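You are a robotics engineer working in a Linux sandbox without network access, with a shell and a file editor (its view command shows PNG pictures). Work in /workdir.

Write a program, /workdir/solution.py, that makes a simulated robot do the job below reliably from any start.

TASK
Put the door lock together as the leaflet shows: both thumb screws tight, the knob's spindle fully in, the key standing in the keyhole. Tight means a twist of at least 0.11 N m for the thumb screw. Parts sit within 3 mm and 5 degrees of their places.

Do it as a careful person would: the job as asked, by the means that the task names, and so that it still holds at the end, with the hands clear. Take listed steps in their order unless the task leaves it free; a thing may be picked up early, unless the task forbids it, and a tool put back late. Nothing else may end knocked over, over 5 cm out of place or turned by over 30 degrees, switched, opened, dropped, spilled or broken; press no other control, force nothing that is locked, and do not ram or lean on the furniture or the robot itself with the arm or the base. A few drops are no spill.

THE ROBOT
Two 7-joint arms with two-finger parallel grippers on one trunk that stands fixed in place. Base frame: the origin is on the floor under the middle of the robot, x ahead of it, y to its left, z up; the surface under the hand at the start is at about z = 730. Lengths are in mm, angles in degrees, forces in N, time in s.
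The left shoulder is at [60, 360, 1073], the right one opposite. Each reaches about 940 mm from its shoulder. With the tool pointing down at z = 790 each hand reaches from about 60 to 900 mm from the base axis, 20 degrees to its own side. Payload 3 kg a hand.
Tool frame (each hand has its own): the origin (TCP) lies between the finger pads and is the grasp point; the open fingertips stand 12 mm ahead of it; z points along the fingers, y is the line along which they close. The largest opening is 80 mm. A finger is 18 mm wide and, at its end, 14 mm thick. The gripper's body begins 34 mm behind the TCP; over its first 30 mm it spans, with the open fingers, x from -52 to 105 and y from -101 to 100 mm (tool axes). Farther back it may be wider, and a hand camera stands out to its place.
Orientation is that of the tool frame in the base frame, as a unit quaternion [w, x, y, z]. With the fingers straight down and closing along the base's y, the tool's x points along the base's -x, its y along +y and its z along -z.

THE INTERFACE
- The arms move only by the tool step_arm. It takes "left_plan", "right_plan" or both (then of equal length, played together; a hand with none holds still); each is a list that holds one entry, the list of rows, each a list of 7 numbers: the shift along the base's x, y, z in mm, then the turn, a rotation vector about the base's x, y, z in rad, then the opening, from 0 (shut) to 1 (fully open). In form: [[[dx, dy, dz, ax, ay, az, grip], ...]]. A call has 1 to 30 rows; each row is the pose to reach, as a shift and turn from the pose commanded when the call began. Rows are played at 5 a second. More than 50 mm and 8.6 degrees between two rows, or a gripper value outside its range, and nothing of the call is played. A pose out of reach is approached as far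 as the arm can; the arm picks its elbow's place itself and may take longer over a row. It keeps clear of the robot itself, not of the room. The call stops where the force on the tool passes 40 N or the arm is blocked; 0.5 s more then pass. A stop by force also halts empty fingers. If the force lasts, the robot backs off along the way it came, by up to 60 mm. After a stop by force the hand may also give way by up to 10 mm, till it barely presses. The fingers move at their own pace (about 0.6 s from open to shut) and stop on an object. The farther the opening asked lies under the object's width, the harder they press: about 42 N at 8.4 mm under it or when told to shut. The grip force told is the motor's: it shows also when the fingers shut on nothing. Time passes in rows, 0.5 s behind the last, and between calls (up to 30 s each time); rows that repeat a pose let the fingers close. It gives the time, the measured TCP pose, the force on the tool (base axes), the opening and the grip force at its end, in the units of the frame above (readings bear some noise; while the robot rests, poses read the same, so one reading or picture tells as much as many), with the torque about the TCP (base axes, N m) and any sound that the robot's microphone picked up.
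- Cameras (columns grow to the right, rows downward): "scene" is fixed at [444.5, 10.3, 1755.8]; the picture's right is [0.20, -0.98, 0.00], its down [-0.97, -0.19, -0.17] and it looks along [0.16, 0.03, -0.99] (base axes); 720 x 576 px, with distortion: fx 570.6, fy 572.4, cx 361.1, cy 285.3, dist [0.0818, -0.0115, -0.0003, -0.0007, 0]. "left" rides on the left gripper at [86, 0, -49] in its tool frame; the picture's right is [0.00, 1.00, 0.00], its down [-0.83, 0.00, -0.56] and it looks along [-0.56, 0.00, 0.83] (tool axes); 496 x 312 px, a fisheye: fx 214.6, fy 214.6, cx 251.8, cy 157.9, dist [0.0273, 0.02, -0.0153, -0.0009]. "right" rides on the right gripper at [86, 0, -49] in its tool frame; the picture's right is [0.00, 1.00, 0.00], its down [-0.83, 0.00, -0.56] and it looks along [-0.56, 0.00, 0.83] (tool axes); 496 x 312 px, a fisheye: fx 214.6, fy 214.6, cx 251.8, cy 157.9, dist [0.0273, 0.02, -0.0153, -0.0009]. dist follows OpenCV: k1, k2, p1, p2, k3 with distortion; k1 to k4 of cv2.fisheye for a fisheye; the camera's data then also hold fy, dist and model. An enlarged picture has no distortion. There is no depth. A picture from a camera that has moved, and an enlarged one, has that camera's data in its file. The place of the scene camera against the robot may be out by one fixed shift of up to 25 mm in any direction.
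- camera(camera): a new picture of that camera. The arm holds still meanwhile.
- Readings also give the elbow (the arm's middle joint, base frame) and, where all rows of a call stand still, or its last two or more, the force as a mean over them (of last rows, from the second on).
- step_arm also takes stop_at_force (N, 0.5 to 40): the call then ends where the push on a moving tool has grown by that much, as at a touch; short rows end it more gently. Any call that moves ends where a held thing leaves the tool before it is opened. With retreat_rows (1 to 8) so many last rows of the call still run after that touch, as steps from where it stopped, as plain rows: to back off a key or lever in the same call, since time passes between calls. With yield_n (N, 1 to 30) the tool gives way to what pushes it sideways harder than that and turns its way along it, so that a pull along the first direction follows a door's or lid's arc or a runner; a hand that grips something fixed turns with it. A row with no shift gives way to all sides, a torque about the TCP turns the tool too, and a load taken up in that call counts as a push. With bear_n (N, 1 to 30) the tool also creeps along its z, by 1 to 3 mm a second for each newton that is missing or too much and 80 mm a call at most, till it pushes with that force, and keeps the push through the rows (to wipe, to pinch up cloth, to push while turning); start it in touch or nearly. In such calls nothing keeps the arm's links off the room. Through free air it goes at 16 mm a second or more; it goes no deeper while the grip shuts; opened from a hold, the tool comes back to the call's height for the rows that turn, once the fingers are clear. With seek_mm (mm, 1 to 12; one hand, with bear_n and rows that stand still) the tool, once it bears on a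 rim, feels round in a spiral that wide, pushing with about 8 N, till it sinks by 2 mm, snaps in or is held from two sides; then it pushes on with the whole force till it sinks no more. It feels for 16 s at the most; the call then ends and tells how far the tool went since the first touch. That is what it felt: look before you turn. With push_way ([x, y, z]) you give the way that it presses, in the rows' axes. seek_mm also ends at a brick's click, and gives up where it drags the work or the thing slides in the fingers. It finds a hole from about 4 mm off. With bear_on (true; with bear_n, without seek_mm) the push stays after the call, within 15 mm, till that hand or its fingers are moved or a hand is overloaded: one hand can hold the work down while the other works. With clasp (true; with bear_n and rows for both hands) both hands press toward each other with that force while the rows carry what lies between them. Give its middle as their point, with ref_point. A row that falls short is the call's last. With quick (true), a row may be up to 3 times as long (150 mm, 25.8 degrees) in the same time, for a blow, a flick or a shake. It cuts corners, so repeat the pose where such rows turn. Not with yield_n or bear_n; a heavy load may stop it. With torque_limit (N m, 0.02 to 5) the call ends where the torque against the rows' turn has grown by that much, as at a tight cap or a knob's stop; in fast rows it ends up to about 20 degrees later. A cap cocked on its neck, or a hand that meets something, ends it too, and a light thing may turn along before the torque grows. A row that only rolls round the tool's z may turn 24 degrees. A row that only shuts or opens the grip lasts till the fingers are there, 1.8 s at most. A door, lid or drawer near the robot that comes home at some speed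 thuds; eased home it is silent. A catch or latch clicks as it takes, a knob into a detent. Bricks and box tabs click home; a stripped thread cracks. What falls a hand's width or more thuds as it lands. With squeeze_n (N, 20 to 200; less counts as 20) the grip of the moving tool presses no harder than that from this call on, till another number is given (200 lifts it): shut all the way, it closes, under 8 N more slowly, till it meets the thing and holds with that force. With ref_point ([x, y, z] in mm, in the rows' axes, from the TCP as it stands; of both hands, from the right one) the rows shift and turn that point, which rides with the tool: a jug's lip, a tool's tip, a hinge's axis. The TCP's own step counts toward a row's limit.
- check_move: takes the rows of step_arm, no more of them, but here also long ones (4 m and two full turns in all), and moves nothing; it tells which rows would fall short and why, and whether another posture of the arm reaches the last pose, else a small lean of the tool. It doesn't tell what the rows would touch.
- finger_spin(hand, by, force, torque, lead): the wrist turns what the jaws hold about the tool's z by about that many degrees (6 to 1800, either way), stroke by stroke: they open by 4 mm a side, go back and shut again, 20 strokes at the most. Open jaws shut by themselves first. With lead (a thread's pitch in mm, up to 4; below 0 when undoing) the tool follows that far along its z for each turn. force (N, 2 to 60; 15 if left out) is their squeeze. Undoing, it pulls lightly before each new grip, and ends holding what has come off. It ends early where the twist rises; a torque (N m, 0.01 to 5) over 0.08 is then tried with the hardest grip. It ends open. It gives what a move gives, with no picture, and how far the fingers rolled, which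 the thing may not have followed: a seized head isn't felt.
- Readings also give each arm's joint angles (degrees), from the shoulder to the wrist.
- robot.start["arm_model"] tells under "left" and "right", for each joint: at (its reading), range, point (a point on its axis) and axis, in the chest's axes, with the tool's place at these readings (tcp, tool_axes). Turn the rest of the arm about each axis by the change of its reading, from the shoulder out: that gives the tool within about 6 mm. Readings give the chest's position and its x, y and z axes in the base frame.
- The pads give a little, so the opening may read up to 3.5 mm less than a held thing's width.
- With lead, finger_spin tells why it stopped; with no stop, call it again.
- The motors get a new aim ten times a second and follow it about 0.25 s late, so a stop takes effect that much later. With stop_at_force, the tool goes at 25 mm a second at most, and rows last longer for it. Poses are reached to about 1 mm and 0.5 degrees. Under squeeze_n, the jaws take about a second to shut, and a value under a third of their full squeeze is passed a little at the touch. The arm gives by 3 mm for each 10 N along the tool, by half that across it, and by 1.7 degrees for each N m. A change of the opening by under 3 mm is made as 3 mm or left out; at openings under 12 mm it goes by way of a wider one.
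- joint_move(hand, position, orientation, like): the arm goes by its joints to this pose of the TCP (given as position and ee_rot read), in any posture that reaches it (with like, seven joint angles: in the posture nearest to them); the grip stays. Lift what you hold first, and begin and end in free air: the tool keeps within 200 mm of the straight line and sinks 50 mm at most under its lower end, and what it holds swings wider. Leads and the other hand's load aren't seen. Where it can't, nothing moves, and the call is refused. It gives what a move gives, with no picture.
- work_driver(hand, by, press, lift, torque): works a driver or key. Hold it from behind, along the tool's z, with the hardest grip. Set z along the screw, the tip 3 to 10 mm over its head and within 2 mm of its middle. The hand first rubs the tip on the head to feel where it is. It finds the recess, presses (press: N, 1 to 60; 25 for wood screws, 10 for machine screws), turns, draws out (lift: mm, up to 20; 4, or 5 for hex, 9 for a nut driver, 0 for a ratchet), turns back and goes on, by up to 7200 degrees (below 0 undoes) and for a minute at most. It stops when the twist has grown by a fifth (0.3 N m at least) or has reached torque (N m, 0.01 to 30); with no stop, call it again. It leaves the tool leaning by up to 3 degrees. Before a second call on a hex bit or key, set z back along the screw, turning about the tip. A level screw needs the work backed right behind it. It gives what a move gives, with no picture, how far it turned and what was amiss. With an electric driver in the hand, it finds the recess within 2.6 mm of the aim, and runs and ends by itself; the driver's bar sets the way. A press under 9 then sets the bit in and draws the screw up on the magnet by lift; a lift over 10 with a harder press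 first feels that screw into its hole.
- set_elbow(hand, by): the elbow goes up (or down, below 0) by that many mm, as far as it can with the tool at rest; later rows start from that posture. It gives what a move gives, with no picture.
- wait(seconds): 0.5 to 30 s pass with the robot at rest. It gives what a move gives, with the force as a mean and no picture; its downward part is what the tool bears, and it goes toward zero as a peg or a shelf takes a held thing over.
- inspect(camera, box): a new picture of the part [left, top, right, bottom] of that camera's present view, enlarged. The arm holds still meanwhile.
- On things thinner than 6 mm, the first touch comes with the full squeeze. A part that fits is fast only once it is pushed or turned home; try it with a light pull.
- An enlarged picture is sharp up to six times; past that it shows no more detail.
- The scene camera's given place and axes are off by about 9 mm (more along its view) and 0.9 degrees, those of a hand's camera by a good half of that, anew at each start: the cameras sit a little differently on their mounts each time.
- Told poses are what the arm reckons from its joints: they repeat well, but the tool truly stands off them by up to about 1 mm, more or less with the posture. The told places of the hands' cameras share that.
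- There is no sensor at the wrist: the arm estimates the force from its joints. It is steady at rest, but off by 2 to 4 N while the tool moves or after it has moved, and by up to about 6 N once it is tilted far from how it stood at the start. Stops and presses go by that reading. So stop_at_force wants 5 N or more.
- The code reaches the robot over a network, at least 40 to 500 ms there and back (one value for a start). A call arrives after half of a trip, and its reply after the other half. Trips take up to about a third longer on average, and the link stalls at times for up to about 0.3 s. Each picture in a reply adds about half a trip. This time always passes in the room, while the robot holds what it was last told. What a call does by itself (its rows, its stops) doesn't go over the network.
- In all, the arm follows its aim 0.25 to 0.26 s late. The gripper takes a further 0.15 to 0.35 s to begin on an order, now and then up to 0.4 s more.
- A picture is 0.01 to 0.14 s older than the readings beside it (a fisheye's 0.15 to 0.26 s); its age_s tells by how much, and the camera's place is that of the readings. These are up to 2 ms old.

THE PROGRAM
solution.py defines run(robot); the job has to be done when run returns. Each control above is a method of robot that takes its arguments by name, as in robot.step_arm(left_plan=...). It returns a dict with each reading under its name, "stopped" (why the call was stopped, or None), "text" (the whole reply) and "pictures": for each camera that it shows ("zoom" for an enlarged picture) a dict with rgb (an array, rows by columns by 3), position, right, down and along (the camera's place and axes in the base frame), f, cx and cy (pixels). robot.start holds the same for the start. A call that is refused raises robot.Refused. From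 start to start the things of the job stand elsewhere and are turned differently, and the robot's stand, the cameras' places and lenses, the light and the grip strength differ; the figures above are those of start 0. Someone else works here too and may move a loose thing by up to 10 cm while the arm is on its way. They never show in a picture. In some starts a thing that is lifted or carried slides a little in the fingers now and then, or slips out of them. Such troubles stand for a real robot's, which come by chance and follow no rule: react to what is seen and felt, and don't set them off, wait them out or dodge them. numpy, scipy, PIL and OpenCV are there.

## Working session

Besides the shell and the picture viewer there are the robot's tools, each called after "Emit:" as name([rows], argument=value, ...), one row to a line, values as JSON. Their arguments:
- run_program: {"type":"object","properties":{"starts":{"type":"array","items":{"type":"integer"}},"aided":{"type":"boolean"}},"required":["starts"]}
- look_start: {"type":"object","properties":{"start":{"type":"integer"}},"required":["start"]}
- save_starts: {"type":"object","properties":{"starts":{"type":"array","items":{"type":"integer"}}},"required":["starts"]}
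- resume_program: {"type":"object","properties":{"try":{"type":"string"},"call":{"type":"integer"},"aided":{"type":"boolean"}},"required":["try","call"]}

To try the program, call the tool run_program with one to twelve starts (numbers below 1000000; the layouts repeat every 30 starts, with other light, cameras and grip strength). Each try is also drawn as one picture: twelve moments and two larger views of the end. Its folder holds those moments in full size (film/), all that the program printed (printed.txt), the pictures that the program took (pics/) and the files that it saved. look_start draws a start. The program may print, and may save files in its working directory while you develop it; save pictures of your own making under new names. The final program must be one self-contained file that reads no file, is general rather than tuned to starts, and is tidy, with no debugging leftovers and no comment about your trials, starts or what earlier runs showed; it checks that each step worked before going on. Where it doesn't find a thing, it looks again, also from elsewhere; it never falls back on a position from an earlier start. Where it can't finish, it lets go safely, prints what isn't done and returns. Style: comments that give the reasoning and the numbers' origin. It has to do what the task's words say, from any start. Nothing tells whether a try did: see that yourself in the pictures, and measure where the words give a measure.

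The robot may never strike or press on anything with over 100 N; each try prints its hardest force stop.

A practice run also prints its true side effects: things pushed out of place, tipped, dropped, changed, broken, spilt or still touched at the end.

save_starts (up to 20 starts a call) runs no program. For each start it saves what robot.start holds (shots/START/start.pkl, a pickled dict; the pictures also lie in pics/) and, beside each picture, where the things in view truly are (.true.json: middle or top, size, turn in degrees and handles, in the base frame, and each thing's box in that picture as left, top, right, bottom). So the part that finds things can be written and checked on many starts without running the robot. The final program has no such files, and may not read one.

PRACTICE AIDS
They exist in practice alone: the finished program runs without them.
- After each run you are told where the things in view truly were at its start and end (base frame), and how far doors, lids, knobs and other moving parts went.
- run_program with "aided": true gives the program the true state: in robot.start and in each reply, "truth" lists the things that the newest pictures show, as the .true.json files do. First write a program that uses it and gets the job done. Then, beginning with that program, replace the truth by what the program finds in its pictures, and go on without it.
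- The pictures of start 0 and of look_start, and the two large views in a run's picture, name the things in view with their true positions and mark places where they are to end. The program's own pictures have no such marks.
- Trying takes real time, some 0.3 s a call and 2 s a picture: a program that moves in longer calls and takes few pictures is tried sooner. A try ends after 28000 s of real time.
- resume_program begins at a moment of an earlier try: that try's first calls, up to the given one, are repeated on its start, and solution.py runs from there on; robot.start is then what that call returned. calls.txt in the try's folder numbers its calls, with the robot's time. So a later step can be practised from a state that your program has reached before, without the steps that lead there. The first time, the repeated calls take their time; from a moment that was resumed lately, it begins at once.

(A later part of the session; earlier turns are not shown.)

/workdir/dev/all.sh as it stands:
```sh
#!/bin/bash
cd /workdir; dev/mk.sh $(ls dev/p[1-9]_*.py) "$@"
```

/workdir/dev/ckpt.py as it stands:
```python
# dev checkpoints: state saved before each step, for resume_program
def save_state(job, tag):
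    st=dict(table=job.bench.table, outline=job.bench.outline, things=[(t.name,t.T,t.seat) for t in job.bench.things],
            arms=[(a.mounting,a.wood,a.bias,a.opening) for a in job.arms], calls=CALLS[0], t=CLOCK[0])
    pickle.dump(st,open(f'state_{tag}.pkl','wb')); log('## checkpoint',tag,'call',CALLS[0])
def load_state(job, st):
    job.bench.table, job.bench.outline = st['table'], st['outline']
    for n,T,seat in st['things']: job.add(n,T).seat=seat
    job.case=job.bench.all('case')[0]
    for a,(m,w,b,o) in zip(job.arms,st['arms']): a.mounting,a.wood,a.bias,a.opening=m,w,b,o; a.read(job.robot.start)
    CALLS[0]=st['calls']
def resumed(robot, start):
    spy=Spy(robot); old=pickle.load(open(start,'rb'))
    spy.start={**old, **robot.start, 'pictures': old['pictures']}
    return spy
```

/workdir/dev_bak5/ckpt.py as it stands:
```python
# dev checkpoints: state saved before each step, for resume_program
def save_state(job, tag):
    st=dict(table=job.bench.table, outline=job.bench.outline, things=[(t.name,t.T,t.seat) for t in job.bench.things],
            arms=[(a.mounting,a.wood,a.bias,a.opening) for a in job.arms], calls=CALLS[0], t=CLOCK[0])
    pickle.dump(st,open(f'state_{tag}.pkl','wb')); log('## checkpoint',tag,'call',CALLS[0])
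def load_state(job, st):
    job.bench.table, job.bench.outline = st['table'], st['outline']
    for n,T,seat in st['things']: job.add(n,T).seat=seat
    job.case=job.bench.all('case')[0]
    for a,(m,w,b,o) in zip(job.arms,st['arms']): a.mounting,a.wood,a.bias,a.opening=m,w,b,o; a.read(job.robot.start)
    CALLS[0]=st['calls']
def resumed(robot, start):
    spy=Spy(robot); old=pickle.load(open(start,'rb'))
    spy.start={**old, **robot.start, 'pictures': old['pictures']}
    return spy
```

```bash
cd /workdir && export OMP_NUM_THREADS=1 && (timeout 500 python3 dev/t8.py $(seq 0 14) > out/t8a.txt 2>&1 & timeout 500 python3 dev/t8.py $(seq 15 29) > out/t8b.txt 2>&1; wait); cat out/t8a.txt out/t8b.txt; dev/all.sh dev/hooks.py dev/ckpt.py
```

```text
0 casL0>(648,90) deadL2 levL2 levL2 levL4 latcL4 folL2 sprR6 covR8>(756,-304) covR0 scrL0 scrL0 knoL0 keyR0 [5s]
1 casR0>(672,45) deadL2 levL2 levL2 levL2 latcL4 folR2 sprL4 covR0 scrR0 scrR0 knoL0 keyR0 [3s]
2 casR0>(660,15) deadL4 levL4 levL7 levL8 latcL4 folR2 sprR9>(758,-18) sprR4 covR0 scrL0 scrR0 knoL0 keyR0 [8s]
3 casL0>(708,0) deadL2 levL2 levL2 levL2 latcL4 folL2 sprL4 covR6 scrL0 scrL0 knoR0 keyR0 [4s]
4 casL0>(636,-30) deadL2 levL2 levL6 levL9 latcL4 folL2 sprL13>(774,40) sprL6 covR0 scrR0 scrR0 knoR0 keyR0 [7s]
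5 casL0>(648,-75) deadR2 levL2 levL2 levL4 latcL4 folL7>(754,-20) folR2 sprR4 covR0 scrR0 scrR0 knoR0 keyR0 [5s]
6 casL0>(660,60) deadL6 levL2 levL2 levL2 latcL4 folL2 sprL4 covR8>(816,44) covL0 scrL0 scrL0 knoR0 keyR0 [4s]
7 deadL4 levL2 levL2 levL8 latcL4 folR2 sprL9>(756,10) sprR4 covR0 scrR0 scrR0 knoR0 keyR0 [7s]
8 latcL1>(546,102) casL0>(684,15) deadL2 levL2 levL2 levL2 latcL4 folL2 sprR9>(786,-78) sprR4 covR0 scrL0 scrL0 knoR0 keyR0 [7s]
9 latcL1>(684,212) folL2>(594,-148) casL0>(660,15) deadL4 levL2 levL2 levL2 latcL4 folR2 sprR4 covR0 scrL0 scrR0 knoR0 keyR0 [8s]
10 casL0>(684,0) deadL4 levL2 levL2 levL2 latcL4 folL9>(774,70) folL2 sprR13>(774,-80) sprR4 covR6>(804,-80) covR0 scrR0 scrR0 knoR0 keyR0 [8s]
11 casL0>(648,75) deadL4 levL10 levL8 levL8 latcL6 folL7>(726,-2) folR2 sprR8 covR0 scrL0 scrL0 knoR0 keyL0 [16s]
12 casR0>(648,15) deadR2 levL2 levL2 levL6 latcL4>(666,160) latcR4 folL2 sprL4 covR0 scrR0 scrR0 knoR0 keyR0 [5s]
13 casL0>(636,105) deadL2 levL7 levL6 levL6 latcL4 folL9>(742,88) folL2 sprR4 covR7 scrL0 scrL0 knoR0 keyL0 [5s]
14 casL0>(684,15) deadR6 levL5 levL6 levL6 latcR4 folL2 sprL4 covR0 scrR0 scrR0 knoR0 keyR0 [4s]
15 deadL2>(636,268) casR2>(660,60) deadL4 levL10 levL8 levL8 latcL7>(696,178) latcL4 folL2 sprL4 covR0 scrL0 scrL0 knoR4 keyL0 [12s]
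16 casL0>(660,60) deadL15>(696,270) deadL2 levL2 levL2 levL2 latcL4 folL2 sprL4 covR0 scrL0 scrL0 knoR0 keyL0 [5s]
17 casR0>(684,-30) deadL2 levL2 levL2 levL6 latcL4 folL7>(724,130) folL2 sprL4 covR4 scrL0 scrL0 knoR0 keyR0 [5s]
18 casR0>(636,45) deadL6 levL2 levL7 levL7 latcL6>(604,192) latcR4 folL2 sprR4 covR0 scrR0 scrR0 knoL0 keyR0 [4s]
19 covL8>(684,318) sprL1>(774,48) casL0>(636,90) deadL6 levL3 levL4 levL6 latcL5>(774,138) latcL4 folL2 sprL4 covL0 scrL0 scrL0 knoR0 keyR0 [7s]
20 knoR1>(694,-112) casL0>(648,75) deadL4 levL2 levL2 levL2 latcL4>(634,248) latcR4 folL2 sprR4 covR10>(754,-352) covR0 scrL0 scrR0 knoR0 keyR0 [7s]
21 casR0>(672,30) deadL6 levL2 levL2 levL2 latcR17>(786,130) latcL4 folL8>(786,130) folL2 sprR4 covR2 scrR0 scrR0 knoR0 keyR0 [5s]
22 deadL3>(608,220) casL0>(672,-45) deadL2 levL2 levL2 levL2 latcL4 folL2 sprR9 covR0 scrR0 scrR0 knoR0 keyR0 [7s]
23 casR1>(648,75) deadL2 levL2 levL2 levL2 latcL4 folL2 sprL4 covR0 scrL0 scrR0 knoL0 keyR0 [4s]
24 casL0>(684,15) deadL2 levL2 levL2 levL2 latcL4 folL2 sprR10>(698,-170) sprR4 covR0 scrR0 scrR0 knoR5 keyR0 [6s]
25 casL0>(624,120) deadL2 levL2 levL4 levL6 latcL12>(786,140) latcL4 folL2 sprL9>(756,200) sprL4 covR0 scrL0 scrL0 knoL4 keyL0 [7s]
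26 covR4>(818,-344) casL2>(672,45) deadL2 levL2 levL2 levL2 latcL4 folR2 sprR4 covR0 scrL0 scrL0 knoR0 keyR0 [6s]
27 covR13>(866,-376) deadR12>(776,44) deadR2 levL2 levL2 levL2 latcL4>(686,164) latcR4 folL2 sprL15>(776,74) sprL4 covR5 scrR0 scrR0 knoR0 keyR0 [8s]
28 casL0>(636,120) deadL2 levL2 levL2 levL2 latcL4 folL9>(756,140) folL2 sprL4 covR5 scrL0 scrL0 knoL0 keyL0 [6s]
29 folL1>(544,8) casL0>(672,45) deadL2 levL2 levL2 levL2 latcL4 folL2 sprL4 covR2 scrL0 scrR0 knoR0 keyR0 [6s]
```

Emit:
run_program(starts=[105,109,117,106,100,101,114,99])

```text
start 105: the program ran to its end; ended at 968 s after 418 calls; force stops 0; side effects: none; picture: runs/027_start105/film.png
truly, at the start (base frame, mm): lock case middle [784.0, 48.0, 742.0], turned -82.0 degrees; dead bolt middle [624.0, 63.0, 737.0], turned 41.0 degrees; latch bolt middle [777.0, 196.0, 737.0], turned 9.0 degrees; square-holed follower middle [653.0, 481.0, 739.0], turned 84.0 degrees; latch spring middle [603.0, 218.0, 737.0], turned -148.0 degrees; lock lever middle [792.0, 396.0, 751.0], turned 1.0 degrees; lock lever middle [792.0, 341.0, 751.0], turned 1.0 degrees; lock lever middle [793.0, 286.0, 751.0], turned 1.0 degrees; lock cover middle [787.0, -197.0, 755.0], turned 104.0 degrees; door knob middle [652.0, -317.0, 745.0], turned 127.0 degrees; iron key middle [613.0, -174.0, 774.0], turned -97.0 degrees; thumb screw middle [623.0, -85.0, 767.0], turned -97.0 degrees; thumb screw middle [618.0, -130.0, 767.0], turned -97.0 degrees; screw holder middle [614.0, -160.0, 748.0], turned -97.0 degrees; cover holder middle [788.0, -155.0, 739.0], turned -108.0 degrees; lever holder middle [796.0, 341.0, 740.0], turned -89.0 degrees
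truly, at the end (base frame, mm): lock case middle [660.0, 60.0, 742.0], turned 120.0 degrees; dead bolt middle [659.0, 92.0, 740.0], turned 120.0 degrees; latch bolt middle [777.0, 196.0, 737.0], turned 9.0 degrees; square-holed follower middle [653.0, 481.0, 739.0], turned 84.0 degrees; latch spring middle [603.0, 218.0, 737.0], turned -148.0 degrees; lock lever middle [792.0, 396.0, 751.0], turned 1.0 degrees; lock lever middle [792.0, 341.0, 751.0], turned 1.0 degrees; lock lever middle [793.0, 286.0, 751.0], turned 1.0 degrees; lock cover middle [694.0, -422.0, 737.0], turned 45.0 degrees; door knob middle [652.0, -317.0, 745.0], turned 127.0 degrees; iron key middle [613.0, -174.0, 774.0], turned -97.0 degrees; thumb screw middle [623.0, -85.0, 767.0], turned -97.0 degrees; thumb screw middle [618.0, -130.0, 767.0], turned -97.0 degrees
Trying again: the left hand did not get where it was sent (None).
Trying again: the left hand did not get where it was sent (None).
Trying again: the left hand did not get where it was sent (None).
Trying again: the left hand did not get where it was sent (None).
Trying again: the left hand did not get where it was sent (None).
Trying again: the left hand did not get where it was sent (None).
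Trying again: the left hand did not get where it was sent (None).
Trying again: the left hand did not get where it was sent (None).
Trying again: the left hand did not get where it was sent (None).
Trying again: the left hand did not get where it was sent (None).
Stopped, because the left hand did not get where it was sent (None). Not done: lever, lever, lever, latch bolt, follower, spring, cover, thumb screw, thumb screw, knob, key.

start 109: the program ran to its end; ended at 1290 s after 796 calls; force stops 0; side effects: none; picture: runs/027_start109/film.png
truly, at the start (base frame, mm): lock case middle [655.0, 162.0, 742.0], turned 169.0 degrees; dead bolt middle [636.0, 446.0, 737.0], turned -97.0 degrees; latch bolt middle [798.0, 141.0, 737.0], turned 106.0 degrees; square-holed follower middle [755.0, 542.0, 739.0], turned 142.0 degrees; latch spring middle [704.0, 50.0, 737.0], turned 0.0 degrees; lock lever middle [821.0, 455.0, 751.0], turned 6.0 degrees; lock lever middle [827.0, 400.0, 751.0], turned 6.0 degrees; lock lever middle [833.0, 345.0, 751.0], turned 6.0 degrees; lock cover middle [841.0, 127.0, 746.0], turned 109.0 degrees; door knob middle [683.0, -310.0, 767.0], turned 53.0 degrees; iron key middle [685.0, -150.0, 774.0], turned -102.0 degrees; thumb screw middle [703.0, -62.0, 767.0], turned -102.0 degrees; thumb screw middle [694.0, -106.0, 767.0], turned -102.0 degrees; screw holder middle [688.0, -135.0, 748.0], turned -102.0 degrees; cover holder middle [820.0, -70.0, 739.0], turned -90.0 degrees
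truly, at the end (base frame, mm): lock case middle [633.0, 89.0, 742.0], turned -89.0 degrees; dead bolt middle [618.0, 60.0, 740.0], turned -89.0 degrees; latch bolt middle [665.0, 74.0, 740.0], turned -89.0 degrees; square-holed follower middle [653.0, 126.0, 742.0], turned -94.0 degrees; latch spring middle [650.0, 70.0, 740.0], turned -88.0 degrees; lock lever middle [620.0, 81.0, 743.0], turned -89.0 degrees; lock cover middle [633.0, 90.0, 758.0], turned -89.0 degrees; door knob middle [647.0, 126.0, 773.0], turned -94.0 degrees; iron key middle [599.0, 81.0, 771.0], turned -89.0 degrees; thumb screw middle [644.0, 29.0, 754.0], turned -94.0 degrees; thumb screw middle [595.0, 149.0, 754.0], turned -90.0 degrees
Trying again: the left hand did not get where it was sent (stopped in row 17 (left hand): the held thing left the tool; the commanded pose is now the measured one).
Trying again: the right hand did not get where it was sent (stopped in row 6 (right hand): the held thing left the tool; the commanded pose is now the measured one).
The lock is put together.

start 117: the program ran to its end; ended at 509 s after 178 calls; force stops 0; side effects: none; picture: runs/027_start117/film.png
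truly, at the start (base frame, mm): lock case middle [645.0, 38.0, 742.0], turned 94.0 degrees; dead bolt middle [799.0, -6.0, 737.0], turned -87.0 degrees; latch bolt middle [678.0, 241.0, 737.0], turned -68.0 degrees; square-holed follower middle [590.0, 231.0, 739.0], turned 104.0 degrees; latch spring middle [890.0, 52.0, 737.0], turned -62.0 degrees; lock lever middle [801.0, 330.0, 751.0], turned -3.0 degrees; lock lever middle [799.0, 275.0, 751.0], turned -3.0 degrees; lock lever middle [796.0, 220.0, 751.0], turned -3.0 degrees; lock cover middle [869.0, -65.0, 745.0], turned 94.0 degrees; door knob middle [731.0, -433.0, 767.0], turned 137.0 degrees; iron key middle [701.0, -219.0, 774.0], turned -75.0 degrees; thumb screw middle [678.0, -132.0, 767.0], turned -75.0 degrees; thumb screw middle [690.0, -176.0, 767.0], turned -75.0 degrees; screw holder middle [697.0, -205.0, 748.0], turned -75.0 degrees; lever holder middle [802.0, 275.0, 740.0], turned -93.0 degrees; cover holder middle [829.0, -199.0, 739.0], turned -91.0 degrees
truly, at the end (base frame, mm): lock case middle [645.0, 38.0, 742.0], turned 94.0 degrees; dead bolt middle [799.0, -6.0, 737.0], turned -87.0 degrees; latch bolt middle [678.0, 241.0, 737.0], turned -68.0 degrees; square-holed follower middle [590.0, 231.0, 739.0], turned 104.0 degrees; latch spring middle [890.0, 52.0, 737.0], turned -62.0 degrees; lock lever middle [801.0, 330.0, 751.0], turned -3.0 degrees; lock lever middle [799.0, 275.0, 751.0], turned -3.0 degrees; lock lever middle [796.0, 220.0, 751.0], turned -3.0 degrees; lock cover middle [862.0, -374.0, 737.0], turned 135.0 degrees; door knob middle [731.0, -433.0, 767.0], turned 137.0 degrees; iron key middle [701.0, -219.0, 774.0], turned -75.0 degrees; thumb screw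 middle [678.0, -132.0, 767.0], turned -75.0 degrees; thumb screw middle [690.0, -176.0, 767.0], turned -75.0 degrees
Stopped, because the spring cannot be found. Not done: dead bolt, lever, lever, lever, latch bolt, follower, spring, cover, thumb screw, thumb screw, knob, key.

start 106: the program ran to its end; ended at 1105 s after 623 calls; force stops 0; side effects: none; picture: runs/027_start106/film.png
truly, at the start (base frame, mm): lock case middle [730.0, 80.0, 742.0], turned 116.0 degrees; dead bolt middle [878.0, 512.0, 737.0], turned -63.0 degrees; latch bolt middle [617.0, 347.0, 737.0], turned -112.0 degrees; square-holed follower middle [549.0, 50.0, 739.0], turned 16.0 degrees; latch spring middle [601.0, 150.0, 737.0], turned 61.0 degrees; lock lever middle [764.0, 372.0, 751.0], turned 8.0 degrees; lock lever middle [771.0, 317.0, 751.0], turned 8.0 degrees; lock lever middle [779.0, 263.0, 751.0], turned 8.0 degrees; lock cover middle [747.0, -127.0, 755.0], turned -88.0 degrees; door knob middle [795.0, -267.0, 767.0], turned 26.0 degrees; iron key middle [615.0, -162.0, 774.0], turned -72.0 degrees; thumb screw middle [588.0, -76.0, 767.0], turned -72.0 degrees; thumb screw middle [602.0, -119.0, 767.0], turned -72.0 degrees; screw holder middle [611.0, -148.0, 748.0], turned -72.0 degrees; lever holder middle [775.0, 318.0, 740.0], turned -82.0 degrees; cover holder middle [747.0, -127.0, 739.0], turned -88.0 degrees
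truly, at the end (base frame, mm): lock case middle [662.0, 55.0, 742.0], turned -131.0 degrees; dead bolt middle [632.0, 43.0, 740.0], turned -131.0 degrees; latch bolt middle [677.0, 22.0, 740.0], turned -131.0 degrees; square-holed follower middle [702.0, 69.0, 742.0], turned -131.0 degrees; latch spring middle [663.0, 29.0, 740.0], turned -130.0 degrees; lock lever middle [647.0, 57.0, 737.0], turned -131.0 degrees; lock lever middle [647.0, 57.0, 740.0], turned -131.0 degrees; lock lever middle [647.0, 57.0, 743.0], turned -131.0 degrees; lock cover middle [662.0, 55.0, 758.0], turned -131.0 degrees; door knob middle [698.0, 72.0, 773.0], turned 137.0 degrees; iron key middle [632.0, 70.0, 771.0], turned -130.0 degrees; thumb screw middle [631.0, 2.0, 754.0], turned -133.0 degrees; thumb screw middle [673.0, 124.0, 754.0], turned -132.0 degrees
Trying again: the left hand did not get where it was sent (stopped in row 27 (left hand): the held thing left the tool; the commanded pose is now the measured one).
The lock is put together.

start 100: the program ran to its end; ended at 1237 s after 843 calls; force stops 0; side effects: none; picture: runs/027_start100/film.png
truly, at the start (base frame, mm): lock case middle [692.0, -13.0, 742.0], turned 3.0 degrees; dead bolt middle [632.0, 265.0, 737.0], turned 152.0 degrees; latch bolt middle [679.0, 153.0, 737.0], turned -8.0 degrees; square-holed follower middle [847.0, 46.0, 739.0], turned 87.0 degrees; latch spring middle [879.0, -105.0, 737.0], turned -173.0 degrees; lock lever middle [817.0, 341.0, 751.0], turned -10.0 degrees; lock lever middle [808.0, 286.0, 751.0], turned -10.0 degrees; lock lever middle [799.0, 232.0, 751.0], turned -10.0 degrees; lock cover middle [847.0, -221.0, 753.0], turned 89.0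 degrees; door knob middle [726.0, -411.0, 767.0], turned -46.0 degrees; iron key middle [687.0, -244.0, 774.0], turned -67.0 degrees; thumb screw middle [652.0, -162.0, 767.0], turned -67.0 degrees; thumb screw middle [670.0, -203.0, 767.0], turned -67.0 degrees; lever holder middle [812.0, 286.0, 740.0], turned -100.0 degrees; screw holder middle [682.0, -230.0, 748.0], turned -67.0 degrees; cover holder middle [812.0, -279.0, 739.0], turned -84.0 degrees
truly, at the end (base frame, mm): lock case middle [683.0, -1.0, 742.0], turned -121.0 degrees; dead bolt middle [656.0, -18.0, 740.0], turned -121.0 degrees; latch bolt middle [703.0, -31.0, 740.0], turned -121.0 degrees; square-holed follower middle [720.0, 20.0, 742.0], turned -119.0 degrees; latch spring middle [690.0, -26.0, 740.0], turned -117.0 degrees; lock lever middle [668.0, -2.0, 737.0], turned -121.0 degrees; lock lever middle [668.0, -2.0, 740.0], turned -120.0 degrees; lock lever middle [668.0, -2.0, 743.0], turned -120.0 degrees; lock cover middle [684.0, -1.0, 758.0], turned -121.0 degrees; door knob middle [715.0, 22.0, 773.0], turned 156.0 degrees; iron key middle [651.0, 9.0, 771.0], turned -120.0 degrees; thumb screw middle [662.0, -58.0, 754.0], turned -62.0 degrees; thumb screw middle [682.0, 70.0, 754.0], turned -62.0 degrees
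Trying again: the latch bolt is not where it was.
Trying again: the latch bolt does not go in.
The lock is put together.

start 101: the program ran to its end; ended at 1402 s after 623 calls; force stops 0; side effects: none; picture: runs/027_start101/film.png
truly, at the start (base frame, mm): lock case middle [671.0, 79.0, 742.0], turned 60.0 degrees; dead bolt middle [570.0, 367.0, 737.0], turned 38.0 degrees; latch bolt middle [655.0, 345.0, 737.0], turned -90.0 degrees; square-holed follower middle [787.0, 0.0, 739.0], turned 15.0 degrees; latch spring middle [586.0, -291.0, 737.0], turned 171.0 degrees; lock lever middle [791.0, 419.0, 751.0], turned 1.0 degrees; lock lever middle [791.0, 364.0, 751.0], turned 1.0 degrees; lock lever middle [792.0, 309.0, 751.0], turned 1.0 degrees; lock cover middle [791.0, -265.0, 748.0], turned 51.0 degrees; door knob middle [582.0, -349.0, 767.0], turned 89.0 degrees; iron key middle [640.0, -156.0, 774.0], turned -87.0 degrees; thumb screw middle [636.0, -66.0, 767.0], turned -87.0 degrees; thumb screw middle [638.0, -111.0, 767.0], turned -87.0 degrees; screw holder middle [640.0, -141.0, 748.0], turned -87.0 degrees; lever holder middle [795.0, 364.0, 740.0], turned -89.0 degrees; cover holder middle [764.0, -165.0, 739.0], turned -85.0 degrees
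truly, at the end (base frame, mm): lock case middle [647.0, 73.0, 742.0], turned 119.0 degrees; dead bolt middle [646.0, 105.0, 740.0], turned 119.0 degrees; latch bolt middle [612.0, 72.0, 740.0], turned 119.0 degrees; square-holed follower middle [647.0, 32.0, 742.0], turned 120.0 degrees; latch spring middle [623.0, 80.0, 740.0], turned 121.0 degrees; lock lever middle [655.0, 87.0, 743.0], turned 119.0 degrees; lock lever middle [655.0, 87.0, 737.0], turned 119.0 degrees; lock lever middle [655.0, 87.0, 740.0], turned 119.0 degrees; lock cover middle [647.0, 73.0, 758.0], turned 119.0 degrees; door knob middle [651.0, 34.0, 773.0], turned -150.0 degrees; iron key middle [672.0, 96.0, 771.0], turned 120.0 degrees; thumb screw middle [608.0, 120.0, 754.0], turned 178.0 degrees; thumb screw middle [709.0, 39.0, 754.0], turned 144.0 degrees
Trying again: the left hand did not get where it was sent (stopped in row 18 (left hand): the held thing left the tool; the commanded pose is now the measured one).
The lock is put together.

start 114: the program ran to its end; ended at 968 s after 614 calls; force stops 0; side effects: none; picture: runs/027_start114/film.png
truly, at the start (base frame, mm): lock case middle [748.0, 30.0, 742.0], turned -58.0 degrees; dead bolt middle [608.0, 302.0, 737.0], turned -81.0 degrees; latch bolt middle [682.0, 274.0, 737.0], turned -97.0 degrees; square-holed follower middle [555.0, -195.0, 739.0], turned 159.0 degrees; latch spring middle [872.0, -325.0, 737.0], turned -132.0 degrees; lock lever middle [774.0, 378.0, 751.0], turned 11.0 degrees; lock lever middle [784.0, 324.0, 751.0], turned 11.0 degrees; lock lever middle [794.0, 270.0, 751.0], turned 11.0 degrees; lock cover middle [790.0, -193.0, 755.0], turned -87.0 degrees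; door knob middle [711.0, -409.0, 746.0], turned 90.0 degrees; iron key middle [646.0, -290.0, 774.0], turned -85.0 degrees; thumb screw middle [638.0, -201.0, 767.0], turned -85.0 degrees; thumb screw middle [642.0, -246.0, 767.0], turned -85.0 degrees; screw holder middle [645.0, -275.0, 748.0], turned -85.0 degrees; lever holder middle [787.0, 324.0, 740.0], turned -79.0 degrees; cover holder middle [771.0, -196.0, 739.0], turned -87.0 degrees
truly, at the end (base frame, mm): lock case middle [684.0, 13.0, 742.0], turned -120.0 degrees; dead bolt middle [657.0, -4.0, 740.0], turned -120.0 degrees; latch bolt middle [704.0, -17.0, 740.0], turned -120.0 degrees; square-holed follower middle [720.0, 35.0, 742.0], turned -121.0 degrees; latch spring middle [690.0, -12.0, 740.0], turned -118.0 degrees; lock lever middle [669.0, 12.0, 737.0], turned -118.0 degrees; lock lever middle [669.0, 12.0, 740.0], turned -119.0 degrees; lock lever middle [669.0, 12.0, 743.0], turned -120.0 degrees; lock cover middle [684.0, 13.0, 758.0], turned -120.0 degrees; door knob middle [716.0, 37.0, 773.0], turned 149.0 degrees; iron key middle [651.0, 23.0, 771.0], turned -120.0 degrees; thumb screw middle [663.0, -44.0, 754.0], turned -59.0 degrees; thumb screw middle [682.0, 83.0, 754.0], turned -59.0 degrees; screw holder middle [645.0, -276.0, 748.0], turned -85.0 degrees
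The lock is put together.

start 99: the program ran to its end; ended at 335 s after 172 calls; force stops 0; side effects: none; picture: runs/027_start99/film.png
truly, at the start (base frame, mm): lock case middle [807.0, 80.0, 742.0], turned 118.0 degrees; dead bolt middle [643.0, 353.0, 737.0], turned 72.0 degrees; latch bolt middle [657.0, 110.0, 737.0], turned 69.0 degrees; square-holed follower middle [682.0, -31.0, 739.0], turned -72.0 degrees; latch spring middle [579.0, -98.0, 737.0], turned -162.0 degrees; lock lever middle [737.0, 441.0, 751.0], turned 4.0 degrees; lock lever middle [741.0, 386.0, 751.0], turned 4.0 degrees; lock lever middle [745.0, 331.0, 751.0], turned 4.0 degrees; lock cover middle [813.0, -199.0, 750.0], turned 113.0 degrees; door knob middle [723.0, -339.0, 767.0], turned 88.0 degrees; iron key middle [680.0, -197.0, 774.0], turned -92.0 degrees; thumb screw middle [684.0, -107.0, 767.0], turned -92.0 degrees; thumb screw middle [682.0, -152.0, 767.0], turned -92.0 degrees; screw holder middle [681.0, -182.0, 748.0], turned -92.0 degrees; lever holder middle [745.0, 386.0, 740.0], turned -86.0 degrees; cover holder middle [813.0, -121.0, 739.0], turned -73.0 degrees
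truly, at the end (base frame, mm): lock case middle [636.0, 76.0, 742.0], turned 90.0 degrees; dead bolt middle [650.0, 105.0, 740.0], turned 90.0 degrees; latch bolt middle [652.0, 271.0, 737.0], turned -180.0 degrees; square-holed follower middle [682.0, -31.0, 739.0], turned -72.0 degrees; latch spring middle [579.0, -98.0, 737.0], turned -162.0 degrees; lock lever middle [737.0, 441.0, 751.0], turned 4.0 degrees; lock lever middle [741.0, 386.0, 751.0], turned 4.0 degrees; lock lever middle [745.0, 331.0, 751.0], turned 4.0 degrees; lock cover middle [813.0, -199.0, 750.0], turned 113.0 degrees; door knob middle [723.0, -339.0, 767.0], turned 88.0 degrees; iron key middle [680.0, -197.0, 774.0], turned -92.0 degrees; thumb screw middle [684.0, -107.0, 767.0], turned -92.0 degrees; thumb screw middle [682.0, -152.0, 767.0], turned -92.0 degrees; lever holder middle [745.0, 386.0, 740.0], turned -86.0 degrees
Stopped, because no hand can bring the lever to its place. Not done: lever, lever, lever, latch bolt, follower, spring, cover, thumb screw, thumb screw, knob, key.
```

```bash
cd /workdir; for n in 105 117 99; do echo "=== $n"; grep -v '  fit' runs/027_start$n/log.txt | cut -c1-260 | head -40; done
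```

```text
=== 105
[69s c45] calibrated right [ 1.22 -1.14 -6.98 -0.21 -0.15  0.21] [782.6   50.11 728.68] -81.63583073328383
[90s c53] calibrated left [ 1.23 -3.16  8.99 -0.06  0.49  0.01] [781.99  48.96 728.82] -81.82411636304303
[194s c103] examined latch bolt [776.   198.   735.95] -> [775.59 196.67 736.46] tilt 1 s 0.47 [5.4, 4.5, 5.0, 6.0, 6.5]
[214s c110] examined latch bolt [836.    52.   741.67] -> [830.07  52.03 742.24] tilt 91 s 0.45 [-1, -0.9, 3.1, 3.0, 5.5]
[238s c118] examined latch bolt [ 758.   -598.    757.95] -> [ 781.8  -595.93  727.81] tilt 92 s 0.14 [-1, -1, -1, -1, -1]
[238s c118] == aside cover right [ 694.   -422.    728.75] cost 2.8
[330s c175] examined latch bolt [776.   198.   735.95] -> [775.64 196.31 735.99] tilt 2 s 0.61 [8.0, 8.0, 10.4, 10.6, 10.6]
[330s c175] workplace [660.  60.] 119.99999999999999 ['dead bolt']
[330s c175] == aside dead bolt left [635.   265.85 728.75] cost 2.3
[371s c198] workplace [660.  60.] 119.99999999999999 []
[412s c231] ## checkpoint 0 call 231
[412s c231] == dead bolt left True cost 3.5 grasp [60. -0. 14.] [  0.   0.   0. 180.] 36.4 0
[441s c252] insert False [[-0.3, -0.4, 0.7], [-0.3, -0.6, 0.3]] [-0.3  1.7 -2.1]
[446s c256] seated [ 0.08 -0.37  0.02 -0.02 -0.05 -0.05]
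[446s c256] ## checkpoint 1 call 256
[446s c256] == lever left True cost 9.5 grasp [49.5   0.   13.69] [ -0. -30.  -0. 180.] 30.8 2.5
[459s c259]   ! step_arm {} left hand out of reach, approached as far as the arm can: row 1 (row 1: joint 1, 7 at its end (1 is at the shoulder); short by 23.0 mm and 1.0 degrees)
[459s c259] TROUBLE the left hand did not get where it was sent (None)
[475s c266] found again case [659.25  60.18 741.76] tilt 0 moved 1
[494s c274] examined lever [789.79 396.03 750.86] -> [790.33 396.52 751.97] tilt 1 s 0.76 [14.7, 14.8, 15.0, 15.0, 15.0]
[494s c274] found again lever [790.33 396.52 751.97] tilt 1 moved 2
[494s c274] == lever left True cost 9.5 grasp [49.5   0.   13.69] [ -0. -30.  -0. 180.] 30.8 2.5
[516s c277]   ! step_arm {} left hand out of reach, approached as far as the arm can: row 2 (row 2: joint 1, 3, 7 at its end (1 is at the shoulder); short by 44.0 mm and 1.0 degrees)
[516s c277] TROUBLE the left hand did not get where it was sent (None)
[532s c284] found again case [659.53  59.83 741.76] tilt 0 moved 1
[550s c292] examined lever [790.11 395.89 751.84] -> [790.14 396.61 751.4 ] tilt 0 s 0.75 [14.4, 14.8, 14.7, 14.8, 14.7]
[550s c292] found again lever [790.14 396.61 751.4 ] tilt 0 moved 1
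[550s c292] == lever left True cost 9.5 grasp [49.5   0.   13.69] [ -0. -30.  -0. 180.] 30.8 2.5
[573s c295]   ! step_arm {} left hand out of reach, approached as far as the arm can: row 1 (row 1: joint 1, 7 at its end (1 is at the shoulder); short by 23.0 mm and 1.0 degrees)
[573s c295] TROUBLE the left hand did not get where it was sent (None)
[590s c302] found again case [659.34  60.07 741.95] tilt 0 moved 0
[608s c310] examined lever [789.96 396.36 751.44] -> [790.22 396.17 751.15] tilt 0 s 0.76 [15.0, 14.8, 15.0, 15.1, 15.1]
[608s c310] found again lever [790.22 396.17 751.15] tilt 0 moved 0
[608s c310] == lever left True cost 9.5 grasp [49.5   0.   13.69] [ -0. -30.  -0. 180.] 30.8 2.5
[629s c313]   ! step_arm {} left hand out of reach, approached as far as the arm can: row 2 (row 2: joint 1, 3, 7 at its end (1 is at the shoulder); short by 44.0 mm and 2.0 degrees)
[629s c313] TROUBLE the left hand did not get where it was sent (None)
[646s c320] found again case [659.33  60.31 741.76] tilt 0 moved 0
[664s c328] examined lever [790.18 395.68 751.19] -> [790.2  396.32 751.71] tilt 0 s 0.8 [16.3, 16.4, 16.3, 16.3, 16.3]
[664s c328] found again lever [790.2  396.32 751.71] tilt 0 moved 1
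[664s c328] == lever left True cost 9.5 grasp [49.5   0.   13.69] [ -0. -30.  -0. 180.] 30.8 2.5
=== 117
[75s c45] calibrated right [-2.17 -1.08  2.71 -0.13  0.44  0.35] [645.72  37.49 729.59] 93.95986864630473
[96s c53] calibrated left [ 3.81  2.89  4.4   0.52 -0.06 -0.38] [645.68  38.79 730.32] 93.77487916783197
[198s c93] examined spring [602.    -4.   755.08] -> [599.44  -1.66 751.12] tilt 90 s 0.31 [-0.3, -0.4, -0.1, 1.2, 1.4, 0.2, -0.4, -0.0, 0.6, 1.1]
[240s c101] examined spring [602.    78.   769.08] -> [593.12  97.68 739.27] tilt 27 s 0.31 [-0.6, -0.5, 0.4, 0.6, 1.3, -0.7, -0.4, 0.3, 0.6, 1.2]
[276s c108] examined spring [604.    30.   769.08] -> [595.27  30.92 740.18] tilt 98 s 0.31 [-0.0, 0.1, 0.7, 0.8, 1.2, -0.0, 0.2, 0.9, 0.9, 1.0]
[276s c108] == aside cover right [ 862.   -374.    729.95] cost 10.5
[404s c162] examined spring [602.    -4.   755.08] -> [599.63   0.71 750.32] tilt 89 s 0.29 [-0.3, -0.7, -0.2, -0.1, 0.9, -0.2, -0.6, 0.1, -0.2, 0.3]
[445s c170] examined spring [596.    88.   755.08] -> [594.59  83.18 750.59] tilt 88 s 0.3 [-1, -0.9, -0.7, -0.5, 1.0, -1, -1.1, -0.9, -0.4, 1.2]
[481s c177] examined spring [600.    28.   755.08] -> [595.26  31.66 739.23] tilt 101 s 0.32 [0.2, 0.4, 0.6, 0.7, 1.2, 0.1, 0.9, 0.9, 0.5, 1.0]
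[481s c177] STUCK the spring cannot be found
=== 99
[82s c45] calibrated right [-1.06 -0.36 -3.65  0.43  0.47 -0.21] [806.52  79.38 729.74] 118.24697442509242
[110s c54] calibrated left [ 5.11 -2.52 -0.28  0.22 -0.07  0.1 ] [806.92  78.51 729.85] 118.17487983560943
[169s c77] workplace [636.  75.] 89.99999999999999 ['latch bolt']
[169s c77] == aside latch bolt left [614.1  268.05 729.79] cost 1.9
[217s c100] workplace [636.  75.] 89.99999999999999 []
[257s c130] ## checkpoint 0 call 130
[257s c130] == dead bolt left False cost 18.1 grasp [41.1   1.29 18.42] [-15.  -0.  -0. -90.] 43.8 0.5
[293s c148] == dead bolt left True cost 5.0 grasp [60. -0. 14.] [  0.   0.   0. 180.] 33.4 0
[322s c167] insert False [[0.4, 0.6, 0.3], [0.4, 0.4, 0.4]] [-0.1  0.5  0.2]
[328s c171] seated [-0.15  0.24  0.22  0.14 -0.11 -0.22]
[328s c171] ## checkpoint 1 call 171
[328s c171] STUCK no hand can bring the lever to its place
```

```bash
cd /workdir && for n in 109 106 100 101 114; do echo "=== $n"; grep -v '  fit\|checkpoint\|finger_spin' runs/027_start$n/log.txt | cut -c1-170 | grep -i 'TROUBLE\|examined\|found again\|insert True\|screw \[\|\] screw\|aside'; done
```

```text
=== 109
[138s c74] == aside cover left [680.   320.   729.41] cost 8.5
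[163s c91] TROUBLE the left hand did not get where it was sent (stopped in row 17 (left hand): the held thing left the tool; the commanded pose is now the measured one)
[193s c106] examined case [654.04 163.76 742.4 ] -> [654.1  163.96 742.37] tilt 0 s 0.54 [13.4]
[225s c125] examined case [654.04 163.76 741.53] -> [654.06 163.95 742.36] tilt 0 s 0.56 [14.3]
[238s c132] examined case [638.04 141.76 763.53] -> [643.02 143.77 760.67] tilt 10 s 0.12 [-6.4]
[252s c139] examined case [644.04 189.76 763.53] -> [644.72 188.72 762.12] tilt 16 s 0.11 [-1]
[252s c139] found again case [654.06 163.95 742.36] tilt 0 moved 1
[283s c158] examined cover [779.95 220.42 745.31] -> [780.71 222.3  750.93] tilt 9 s 0.6 [20.6, 19.0, 20.4, 20.1, 21.2]
[283s c158] found again cover [780.71 222.3  750.93] tilt 9 moved 62
[283s c158] == aside cover left [680.   320.   729.41] cost 1.7
[320s c185] == aside spring left [764.6   56.93 729.41] cost 0.9
[655s c596] insert True [[-0.3, 0.1, 1.0]] [-1.6 -0.7  0.5]
[831s c620] screw 14.353872728108854 True [634.03  90.41] -91.0092041775466
[853s c641] insert True [[-0.4, 0.2, 0.8]] [ 0.1 -0.3  0. ]
[942s c655] screw 16.324998228643153 False [633.52  90.51] -90.9162603097884
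[1002s c667] screw 14.878466236092436 False [632.95  90.62] -89.57899971739509
[1057s c677] screw 14.160779679188067 True [632.16  89.77] -89.17235338258237
[1114s c716] TROUBLE the right hand did not get where it was sent (stopped in row 6 (right hand): the held thing left the tool; the commanded pose is now the measured one
[1132s c724] found again cover [632.3   90.5  756.56] tilt 0 moved 1
[1168s c744] examined key [ 682.92 -149.53  767.18] -> [ 682.99 -149.29  772.04] tilt 1 s 0.59 [6.2, 5.8, 7.5, 7.4, 7.5]
[1194s c752] examined key [574.92  12.47 767.18] -> [576.53  21.92 759.8 ] tilt 55 s 0.27 [-1, -1, -1, -1, 0.4]
[1218s c759] examined key [614.92  22.47 738.43] -> [614.61  19.09 737.85] tilt 81 s 0.66 [-0.1, 0.3, -0.4, 0.0, 3.6]
[1246s c767] examined key [ 682.92 -149.53  809.66] -> [ 683.19 -149.41  772.42] tilt 0 s 0.62 [5.9, 6.2, 8.2, 8.2, 8.3]
[1246s c767] found again key [ 683.19 -149.41  772.42] tilt 0 moved 37
=== 106
[189s c98] TROUBLE the left hand did not get where it was sent (stopped in row 27 (left hand): the held thing left the tool; the commanded pose is now the measured one)
[240s c125] examined case [664.72  54.35 741.88] -> [665.2   53.92 741.51] tilt 0 s 0.71 [22.3]
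[240s c125] found again case [665.2   53.92 741.51] tilt 0 moved 29
[493s c359] insert True [[-0.7, 0.4, 3.9], [-0.7, 0.4, 3.9]] [-0.8 -1.8  2. ]
[632s c504] insert True [[-0.6, -0.0, 1.2]] [ 0.9 -2.1  1. ]
[813s c526] screw 14.238183128541436 True [663.82  54.34] -131.33966316180607
[838s c546] insert True [[-0.6, -0.1, 1.0]] [ 2.8 -1.2  3.5]
[1008s c562] screw 14.345083606712137 True [663.03  53.38] -130.39176521199624
=== 100
[313s c240] TROUBLE the latch bolt is not where it was
[326s c247] found again case [683.89   0.14 742.1 ] tilt 0 moved 0
[344s c255] examined latch bolt [679.4  154.01 736.15] -> [660.74 125.   777.68] tilt 105 s 0.21 [-1, -1, -1, -1, -1]
[383s c274] examined latch bolt [685.4   96.01 736.69] -> [684.34  97.   736.96] tilt 0 s 0.73 [5.8, 12.0, 14.0, 14.0, 14.1]
[383s c274] found again latch bolt [684.34  97.   736.96] tilt 0 moved 59
[418s c316] insert True [[-0.3, 0.1, 19.6], [-0.3, 0.7, 19.2]] [-1.   0.8  1.8]
[427s c338] insert True [[-0.1, -0.4, 20.0], [-0.1, -0.6, 19.3]] [-2.   0.   0.5]
[436s c358] insert True [[0.6, -0.5, 20.0], [0.6, 0.1, 19.3]] [-1.2  1.6 -0.1]
[458s c401] insert True [[0.2, 1.1, 19.4], [0.2, 1.3, 18.9]] [-1.   2.7  0.3]
[474s c422] TROUBLE the latch bolt does not go in
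[497s c436] found again case [683.17   0.41 742.24] tilt 0 moved 0
[516s c444] examined latch bolt [654.   114.   736.69] -> [654.41 115.07 736.93] tilt 1 s 0.65 [8.6, 11.2, 12.0, 12.0, 11.8]
[516s c444] found again latch bolt [654.41 115.07 736.93] tilt 1 moved 1
[777s c718] insert True [[-0.0, -0.3, 0.9]] [ 1.  -0.7  3.3]
[947s c737] screw 14.167701090791184 True [683.77   0.02] -120.34214518887096
[972s c759] insert True [[-0.1, -0.3, 1.0]] [ 0.4 -0.6  3.5]
[1156s c783] screw 14.383337058901702 True [683.65  -0.55] -120.53151714486394
=== 101
[474s c237] TROUBLE the left hand did not get where it was sent (stopped in row 18 (left hand): the held thing left the tool; the commanded pose is now the measured one)
[491s c244] found again case [647.68  75.13 741.65] tilt 0 moved 1
[542s c266] examined follower [750.12  23.31 743.31] -> [746.1   25.83 735.79] tilt 91 s 0.73 [8.5, 8.7, 8.8, 10.8, 11.0, 11.2, -1, -1, 11.1, 11.1]
[542s c266] found again follower [746.1   25.83 735.79] tilt 91 moved 64
[606s c291] examined follower [603.39 294.15 739.35] -> [615.33 292.76 738.63] tilt 1 s 0.74 [8.8, 12.1, 12.1, 12.3, 12.3, 9.0, 12.2, 11.9, 12.1, 12.3]
[606s c291] found again follower [615.33 292.76 738.63] tilt 1 moved 20
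[698s c354] insert True [[0.3, -0.5, 21.2], [0.3, -0.3, 20.8]] [ 1.9 -0.5  0.9]
[829s c463] insert True [[0.2, 0.6, 5.2]] [-0.4  1.4  1. ]
[841s c476] insert True [[-0.0, -0.7, 1.0]] [-0.7  1.7  0.1]
[1026s c494] screw 14.678350489575223 True [647.55  74.05] 120.40044157829222
[1060s c516] insert True [[-0.4, 0.1, 1.1]] [0.7 1.  1.3]
[1253s c539] screw 14.456080829162147 True [646.19  73.72] 119.47691606137022
=== 114
[358s c337] insert True [[0.3, 0.9, 4.2], [0.3, 0.9, 4.2]] [-1.2  1.   1. ]
[507s c494] insert True [[0.2, -0.1, 0.9]] [-0.2 -0.1 -0.5]
[686s c512] screw 14.63426567653471 True [685.83  12.43] -120.31134701680202
[710s c534] insert True [[-0.2, -0.0, 0.8]] [ 2.  -1.2 -0.1]
[891s c558] screw 14.478841073328795 True [684.65  12.41] -119.74168536434905
```

```bash
cd /workdir && ls runs/027_start117 runs/027_start117/pics | head -20; grep -n 'fit' runs/027_start117/log.txt | grep -i 'spring\|leaflet' | head -30 | cut -c1-170
```

```text
runs/027_start117:
calls.txt
film
film.png
fits
log.txt
pics
printed.txt
solution.py

runs/027_start117/pics:
000_left.json
000_left.png
000_right.json
000_right.png
000_scene.json
000_scene.png
005_zoom.json
005_zoom.png
007_zoom.json
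13:[50s c38]   fit 13 leaflet  v16 n921 s0.15 d [-5.54  9.01 -0.    0.01 -0.   -2.64] sd [0.18 0.15 0.1  0.1  0.1  0.09]
136:[132s c63]   fit 134 spring  v16 n119 s0.22 d [ 1.03  2.77  0.02 -0.   -0.01  0.85] sd [0.24 0.37 0.57 0.3  0.3  0.67]
137:[132s c63]   fit 135 spring  v16 n123 s0.20 d [ 0.78  3.23  0.12 -0.01 -0.    0.83] sd [0.23 0.36 0.58 0.3  0.3  0.65]
138:[132s c63]   fit 136 spring  v16 n147 s0.17 d [ 4.79 -0.94 -0.1   0.01  0.    0.77] sd [0.3  0.29 0.55 0.3  0.3  1.24]
139:[132s c63]   fit 137 spring  v16 n106 s0.22 d [ 1.42  4.53  0.13 -0.   -0.01  0.85] sd [0.33 0.33 0.57 0.3  0.3  1.18]
140:[132s c63]   fit 138 spring  v16 n125 s0.28 d [ 3.25 -1.04 -0.07  0.    0.    0.22] sd [0.19 0.25 0.52 0.3  0.3  0.8 ]
141:[136s c65]   fit 139 spring  v1 n226 s0.29 d [ 2.87 -0.21  0.   -0.    0.    0.62] sd [0.21 0.31 0.49 0.21 0.21 0.75]
154:[198s c93]   fit 152 spring  v3 n710 s0.28 d [-2.4   2.5  -2.94  0.7  -2.43 -1.16] sd [0.14 0.34 0.34 1.19 1.76 0.51]
155:[198s c93]   fit 153 spring  v3 n794 s0.24 d [ 1.41  1.12  0.42 -0.46  7.47 -1.41] sd [0.14 0.3  0.28 0.95 1.42 0.45]
156:[198s c93]   fit 154 spring  v3 n786 s0.20 d [ 1.16 -1.    1.27 -7.52  4.41  2.4 ] sd [0.22 0.3  0.38 1.17 1.81 1.13]
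157:[198s c93]   fit 155 spring  v3 n811 s0.20 d [ 1.59 -2.39  2.1   9.01 -7.14 -1.62] sd [0.16 0.34 0.41 1.62 2.65 0.63]
158:[198s c93]   fit 156 spring  v3 n731 s0.23 d [ 0.48 -1.7   1.12 -7.56  3.23  3.75] sd [0.17 0.31 0.36 1.18 1.48 0.9 ]
159:[198s c93]   fit 157 spring  v3 n827 s0.21 d [ 0.66  0.48  0.9   2.49  2.15 -1.91] sd [0.17 0.36 0.34 1.15 2.03 0.44]
160:[198s c93]   fit 158 spring  v3 n782 s0.19 d [-0.55 -1.88 -0.05 -8.26  8.3   3.5 ] sd [0.19 0.31 0.36 1.37 1.79 1.17]
161:[198s c93]   fit 159 spring  v3 n769 s0.20 d [ 0.13 -0.77 -1.06 -5.75 -8.39  1.69] sd [0.13 0.4  0.4  1.28 2.78 0.59]
162:[198s c93]   fit 160 spring  v3 n707 s0.20 d [  1.49  -0.54   2.05 -10.05   1.02   2.5 ] sd [0.17 0.37 0.4  1.24 2.12 1.25]
163:[198s c93]   fit 161 spring  v3 n758 s0.18 d [ -1.76   0.79  -1.21   3.97 -10.36  -5.38] sd [0.23 0.4  0.5  1.96 1.72 1.1 ]
164:[198s c93]   fit 162 spring  v3 n826 s0.22 d [ 1.78  1.84 -0.59  8.41  7.17  1.18] sd [0.14 0.32 0.31 1.17 2.29 0.57]
165:[198s c93]   fit 163 spring  v3 n868 s0.17 d [-0.11 -1.89  0.57 -0.88  7.41  6.03] sd [0.17 0.33 0.4  1.68 2.4  0.72]
166:[198s c93]   fit 164 spring  v3 n378 s0.31 d [-5.38 -3.12  2.98  2.72 -3.33 -0.22] sd [0.15 0.27 0.31 0.98 1.75 0.37]
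167:[198s c93]   fit 165 spring  v3 n750 s0.20 d [-0.77  0.65  1.41  1.44 -2.19 -1.27] sd [0.17 0.35 0.42 1.34 1.79 0.63]
168:[198s c93]   fit 166 spring  v3 n246 s0.23 d [ 0.6   0.46 -1.45  7.56 -1.88  1.15] sd [0.21 0.19 0.75 2.36 2.48 1.06]
169:[198s c93]   fit 167 spring  v3 n818 s0.21 d [ 2.69 -3.39  1.8  11.21  3.33 -0.63] sd [0.13 0.35 0.38 1.19 2.52 0.45]
170:[198s c93]   fit 168 spring  v3 n744 s0.20 d [-0.5   1.46  2.51  3.58 -7.19 -2.54] sd [0.17 0.4  0.44 1.61 1.77 0.86]
171:[198s c93]   fit 169 spring  v3 n763 s0.20 d [ 0.16  0.69  0.61 -8.17  5.86  6.6 ] sd [0.13 0.33 0.33 1.1  2.02 0.77]
172:[198s c93]   fit 170 spring  v3 n250 s0.23 d [-0.03 -3.23 -0.2   0.12 -1.73 -5.77] sd [0.17 0.24 0.54 1.9  2.31 0.67]
173:[198s c93]   fit 171 spring  v3 n828 s0.20 d [-1.06 -2.47 -0.68  1.2   2.22  8.47] sd [0.15 0.35 0.35 1.29 2.11 0.77]
174:[198s c93]   fit 172 spring  v3 n766 s0.21 d [  1.91  -1.65  -0.8  -12.58  -8.2   -5.8 ] sd [0.15 0.35 0.34 1.33 1.62 0.7 ]
175:[198s c93]   fit 173 spring  v3 n787 s0.16 d [-0.76  2.66  0.39 -3.45 -5.85  6.49] sd [0.16 0.35 0.42 1.47 2.15 0.81]
176:[198s c93]   fit 174 spring  v3 n841 s0.20 d [ 1.23  0.8  -0.32 -8.25  4.45  8.78] sd [0.17 0.37 0.38 1.39 2.04 0.56]
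```

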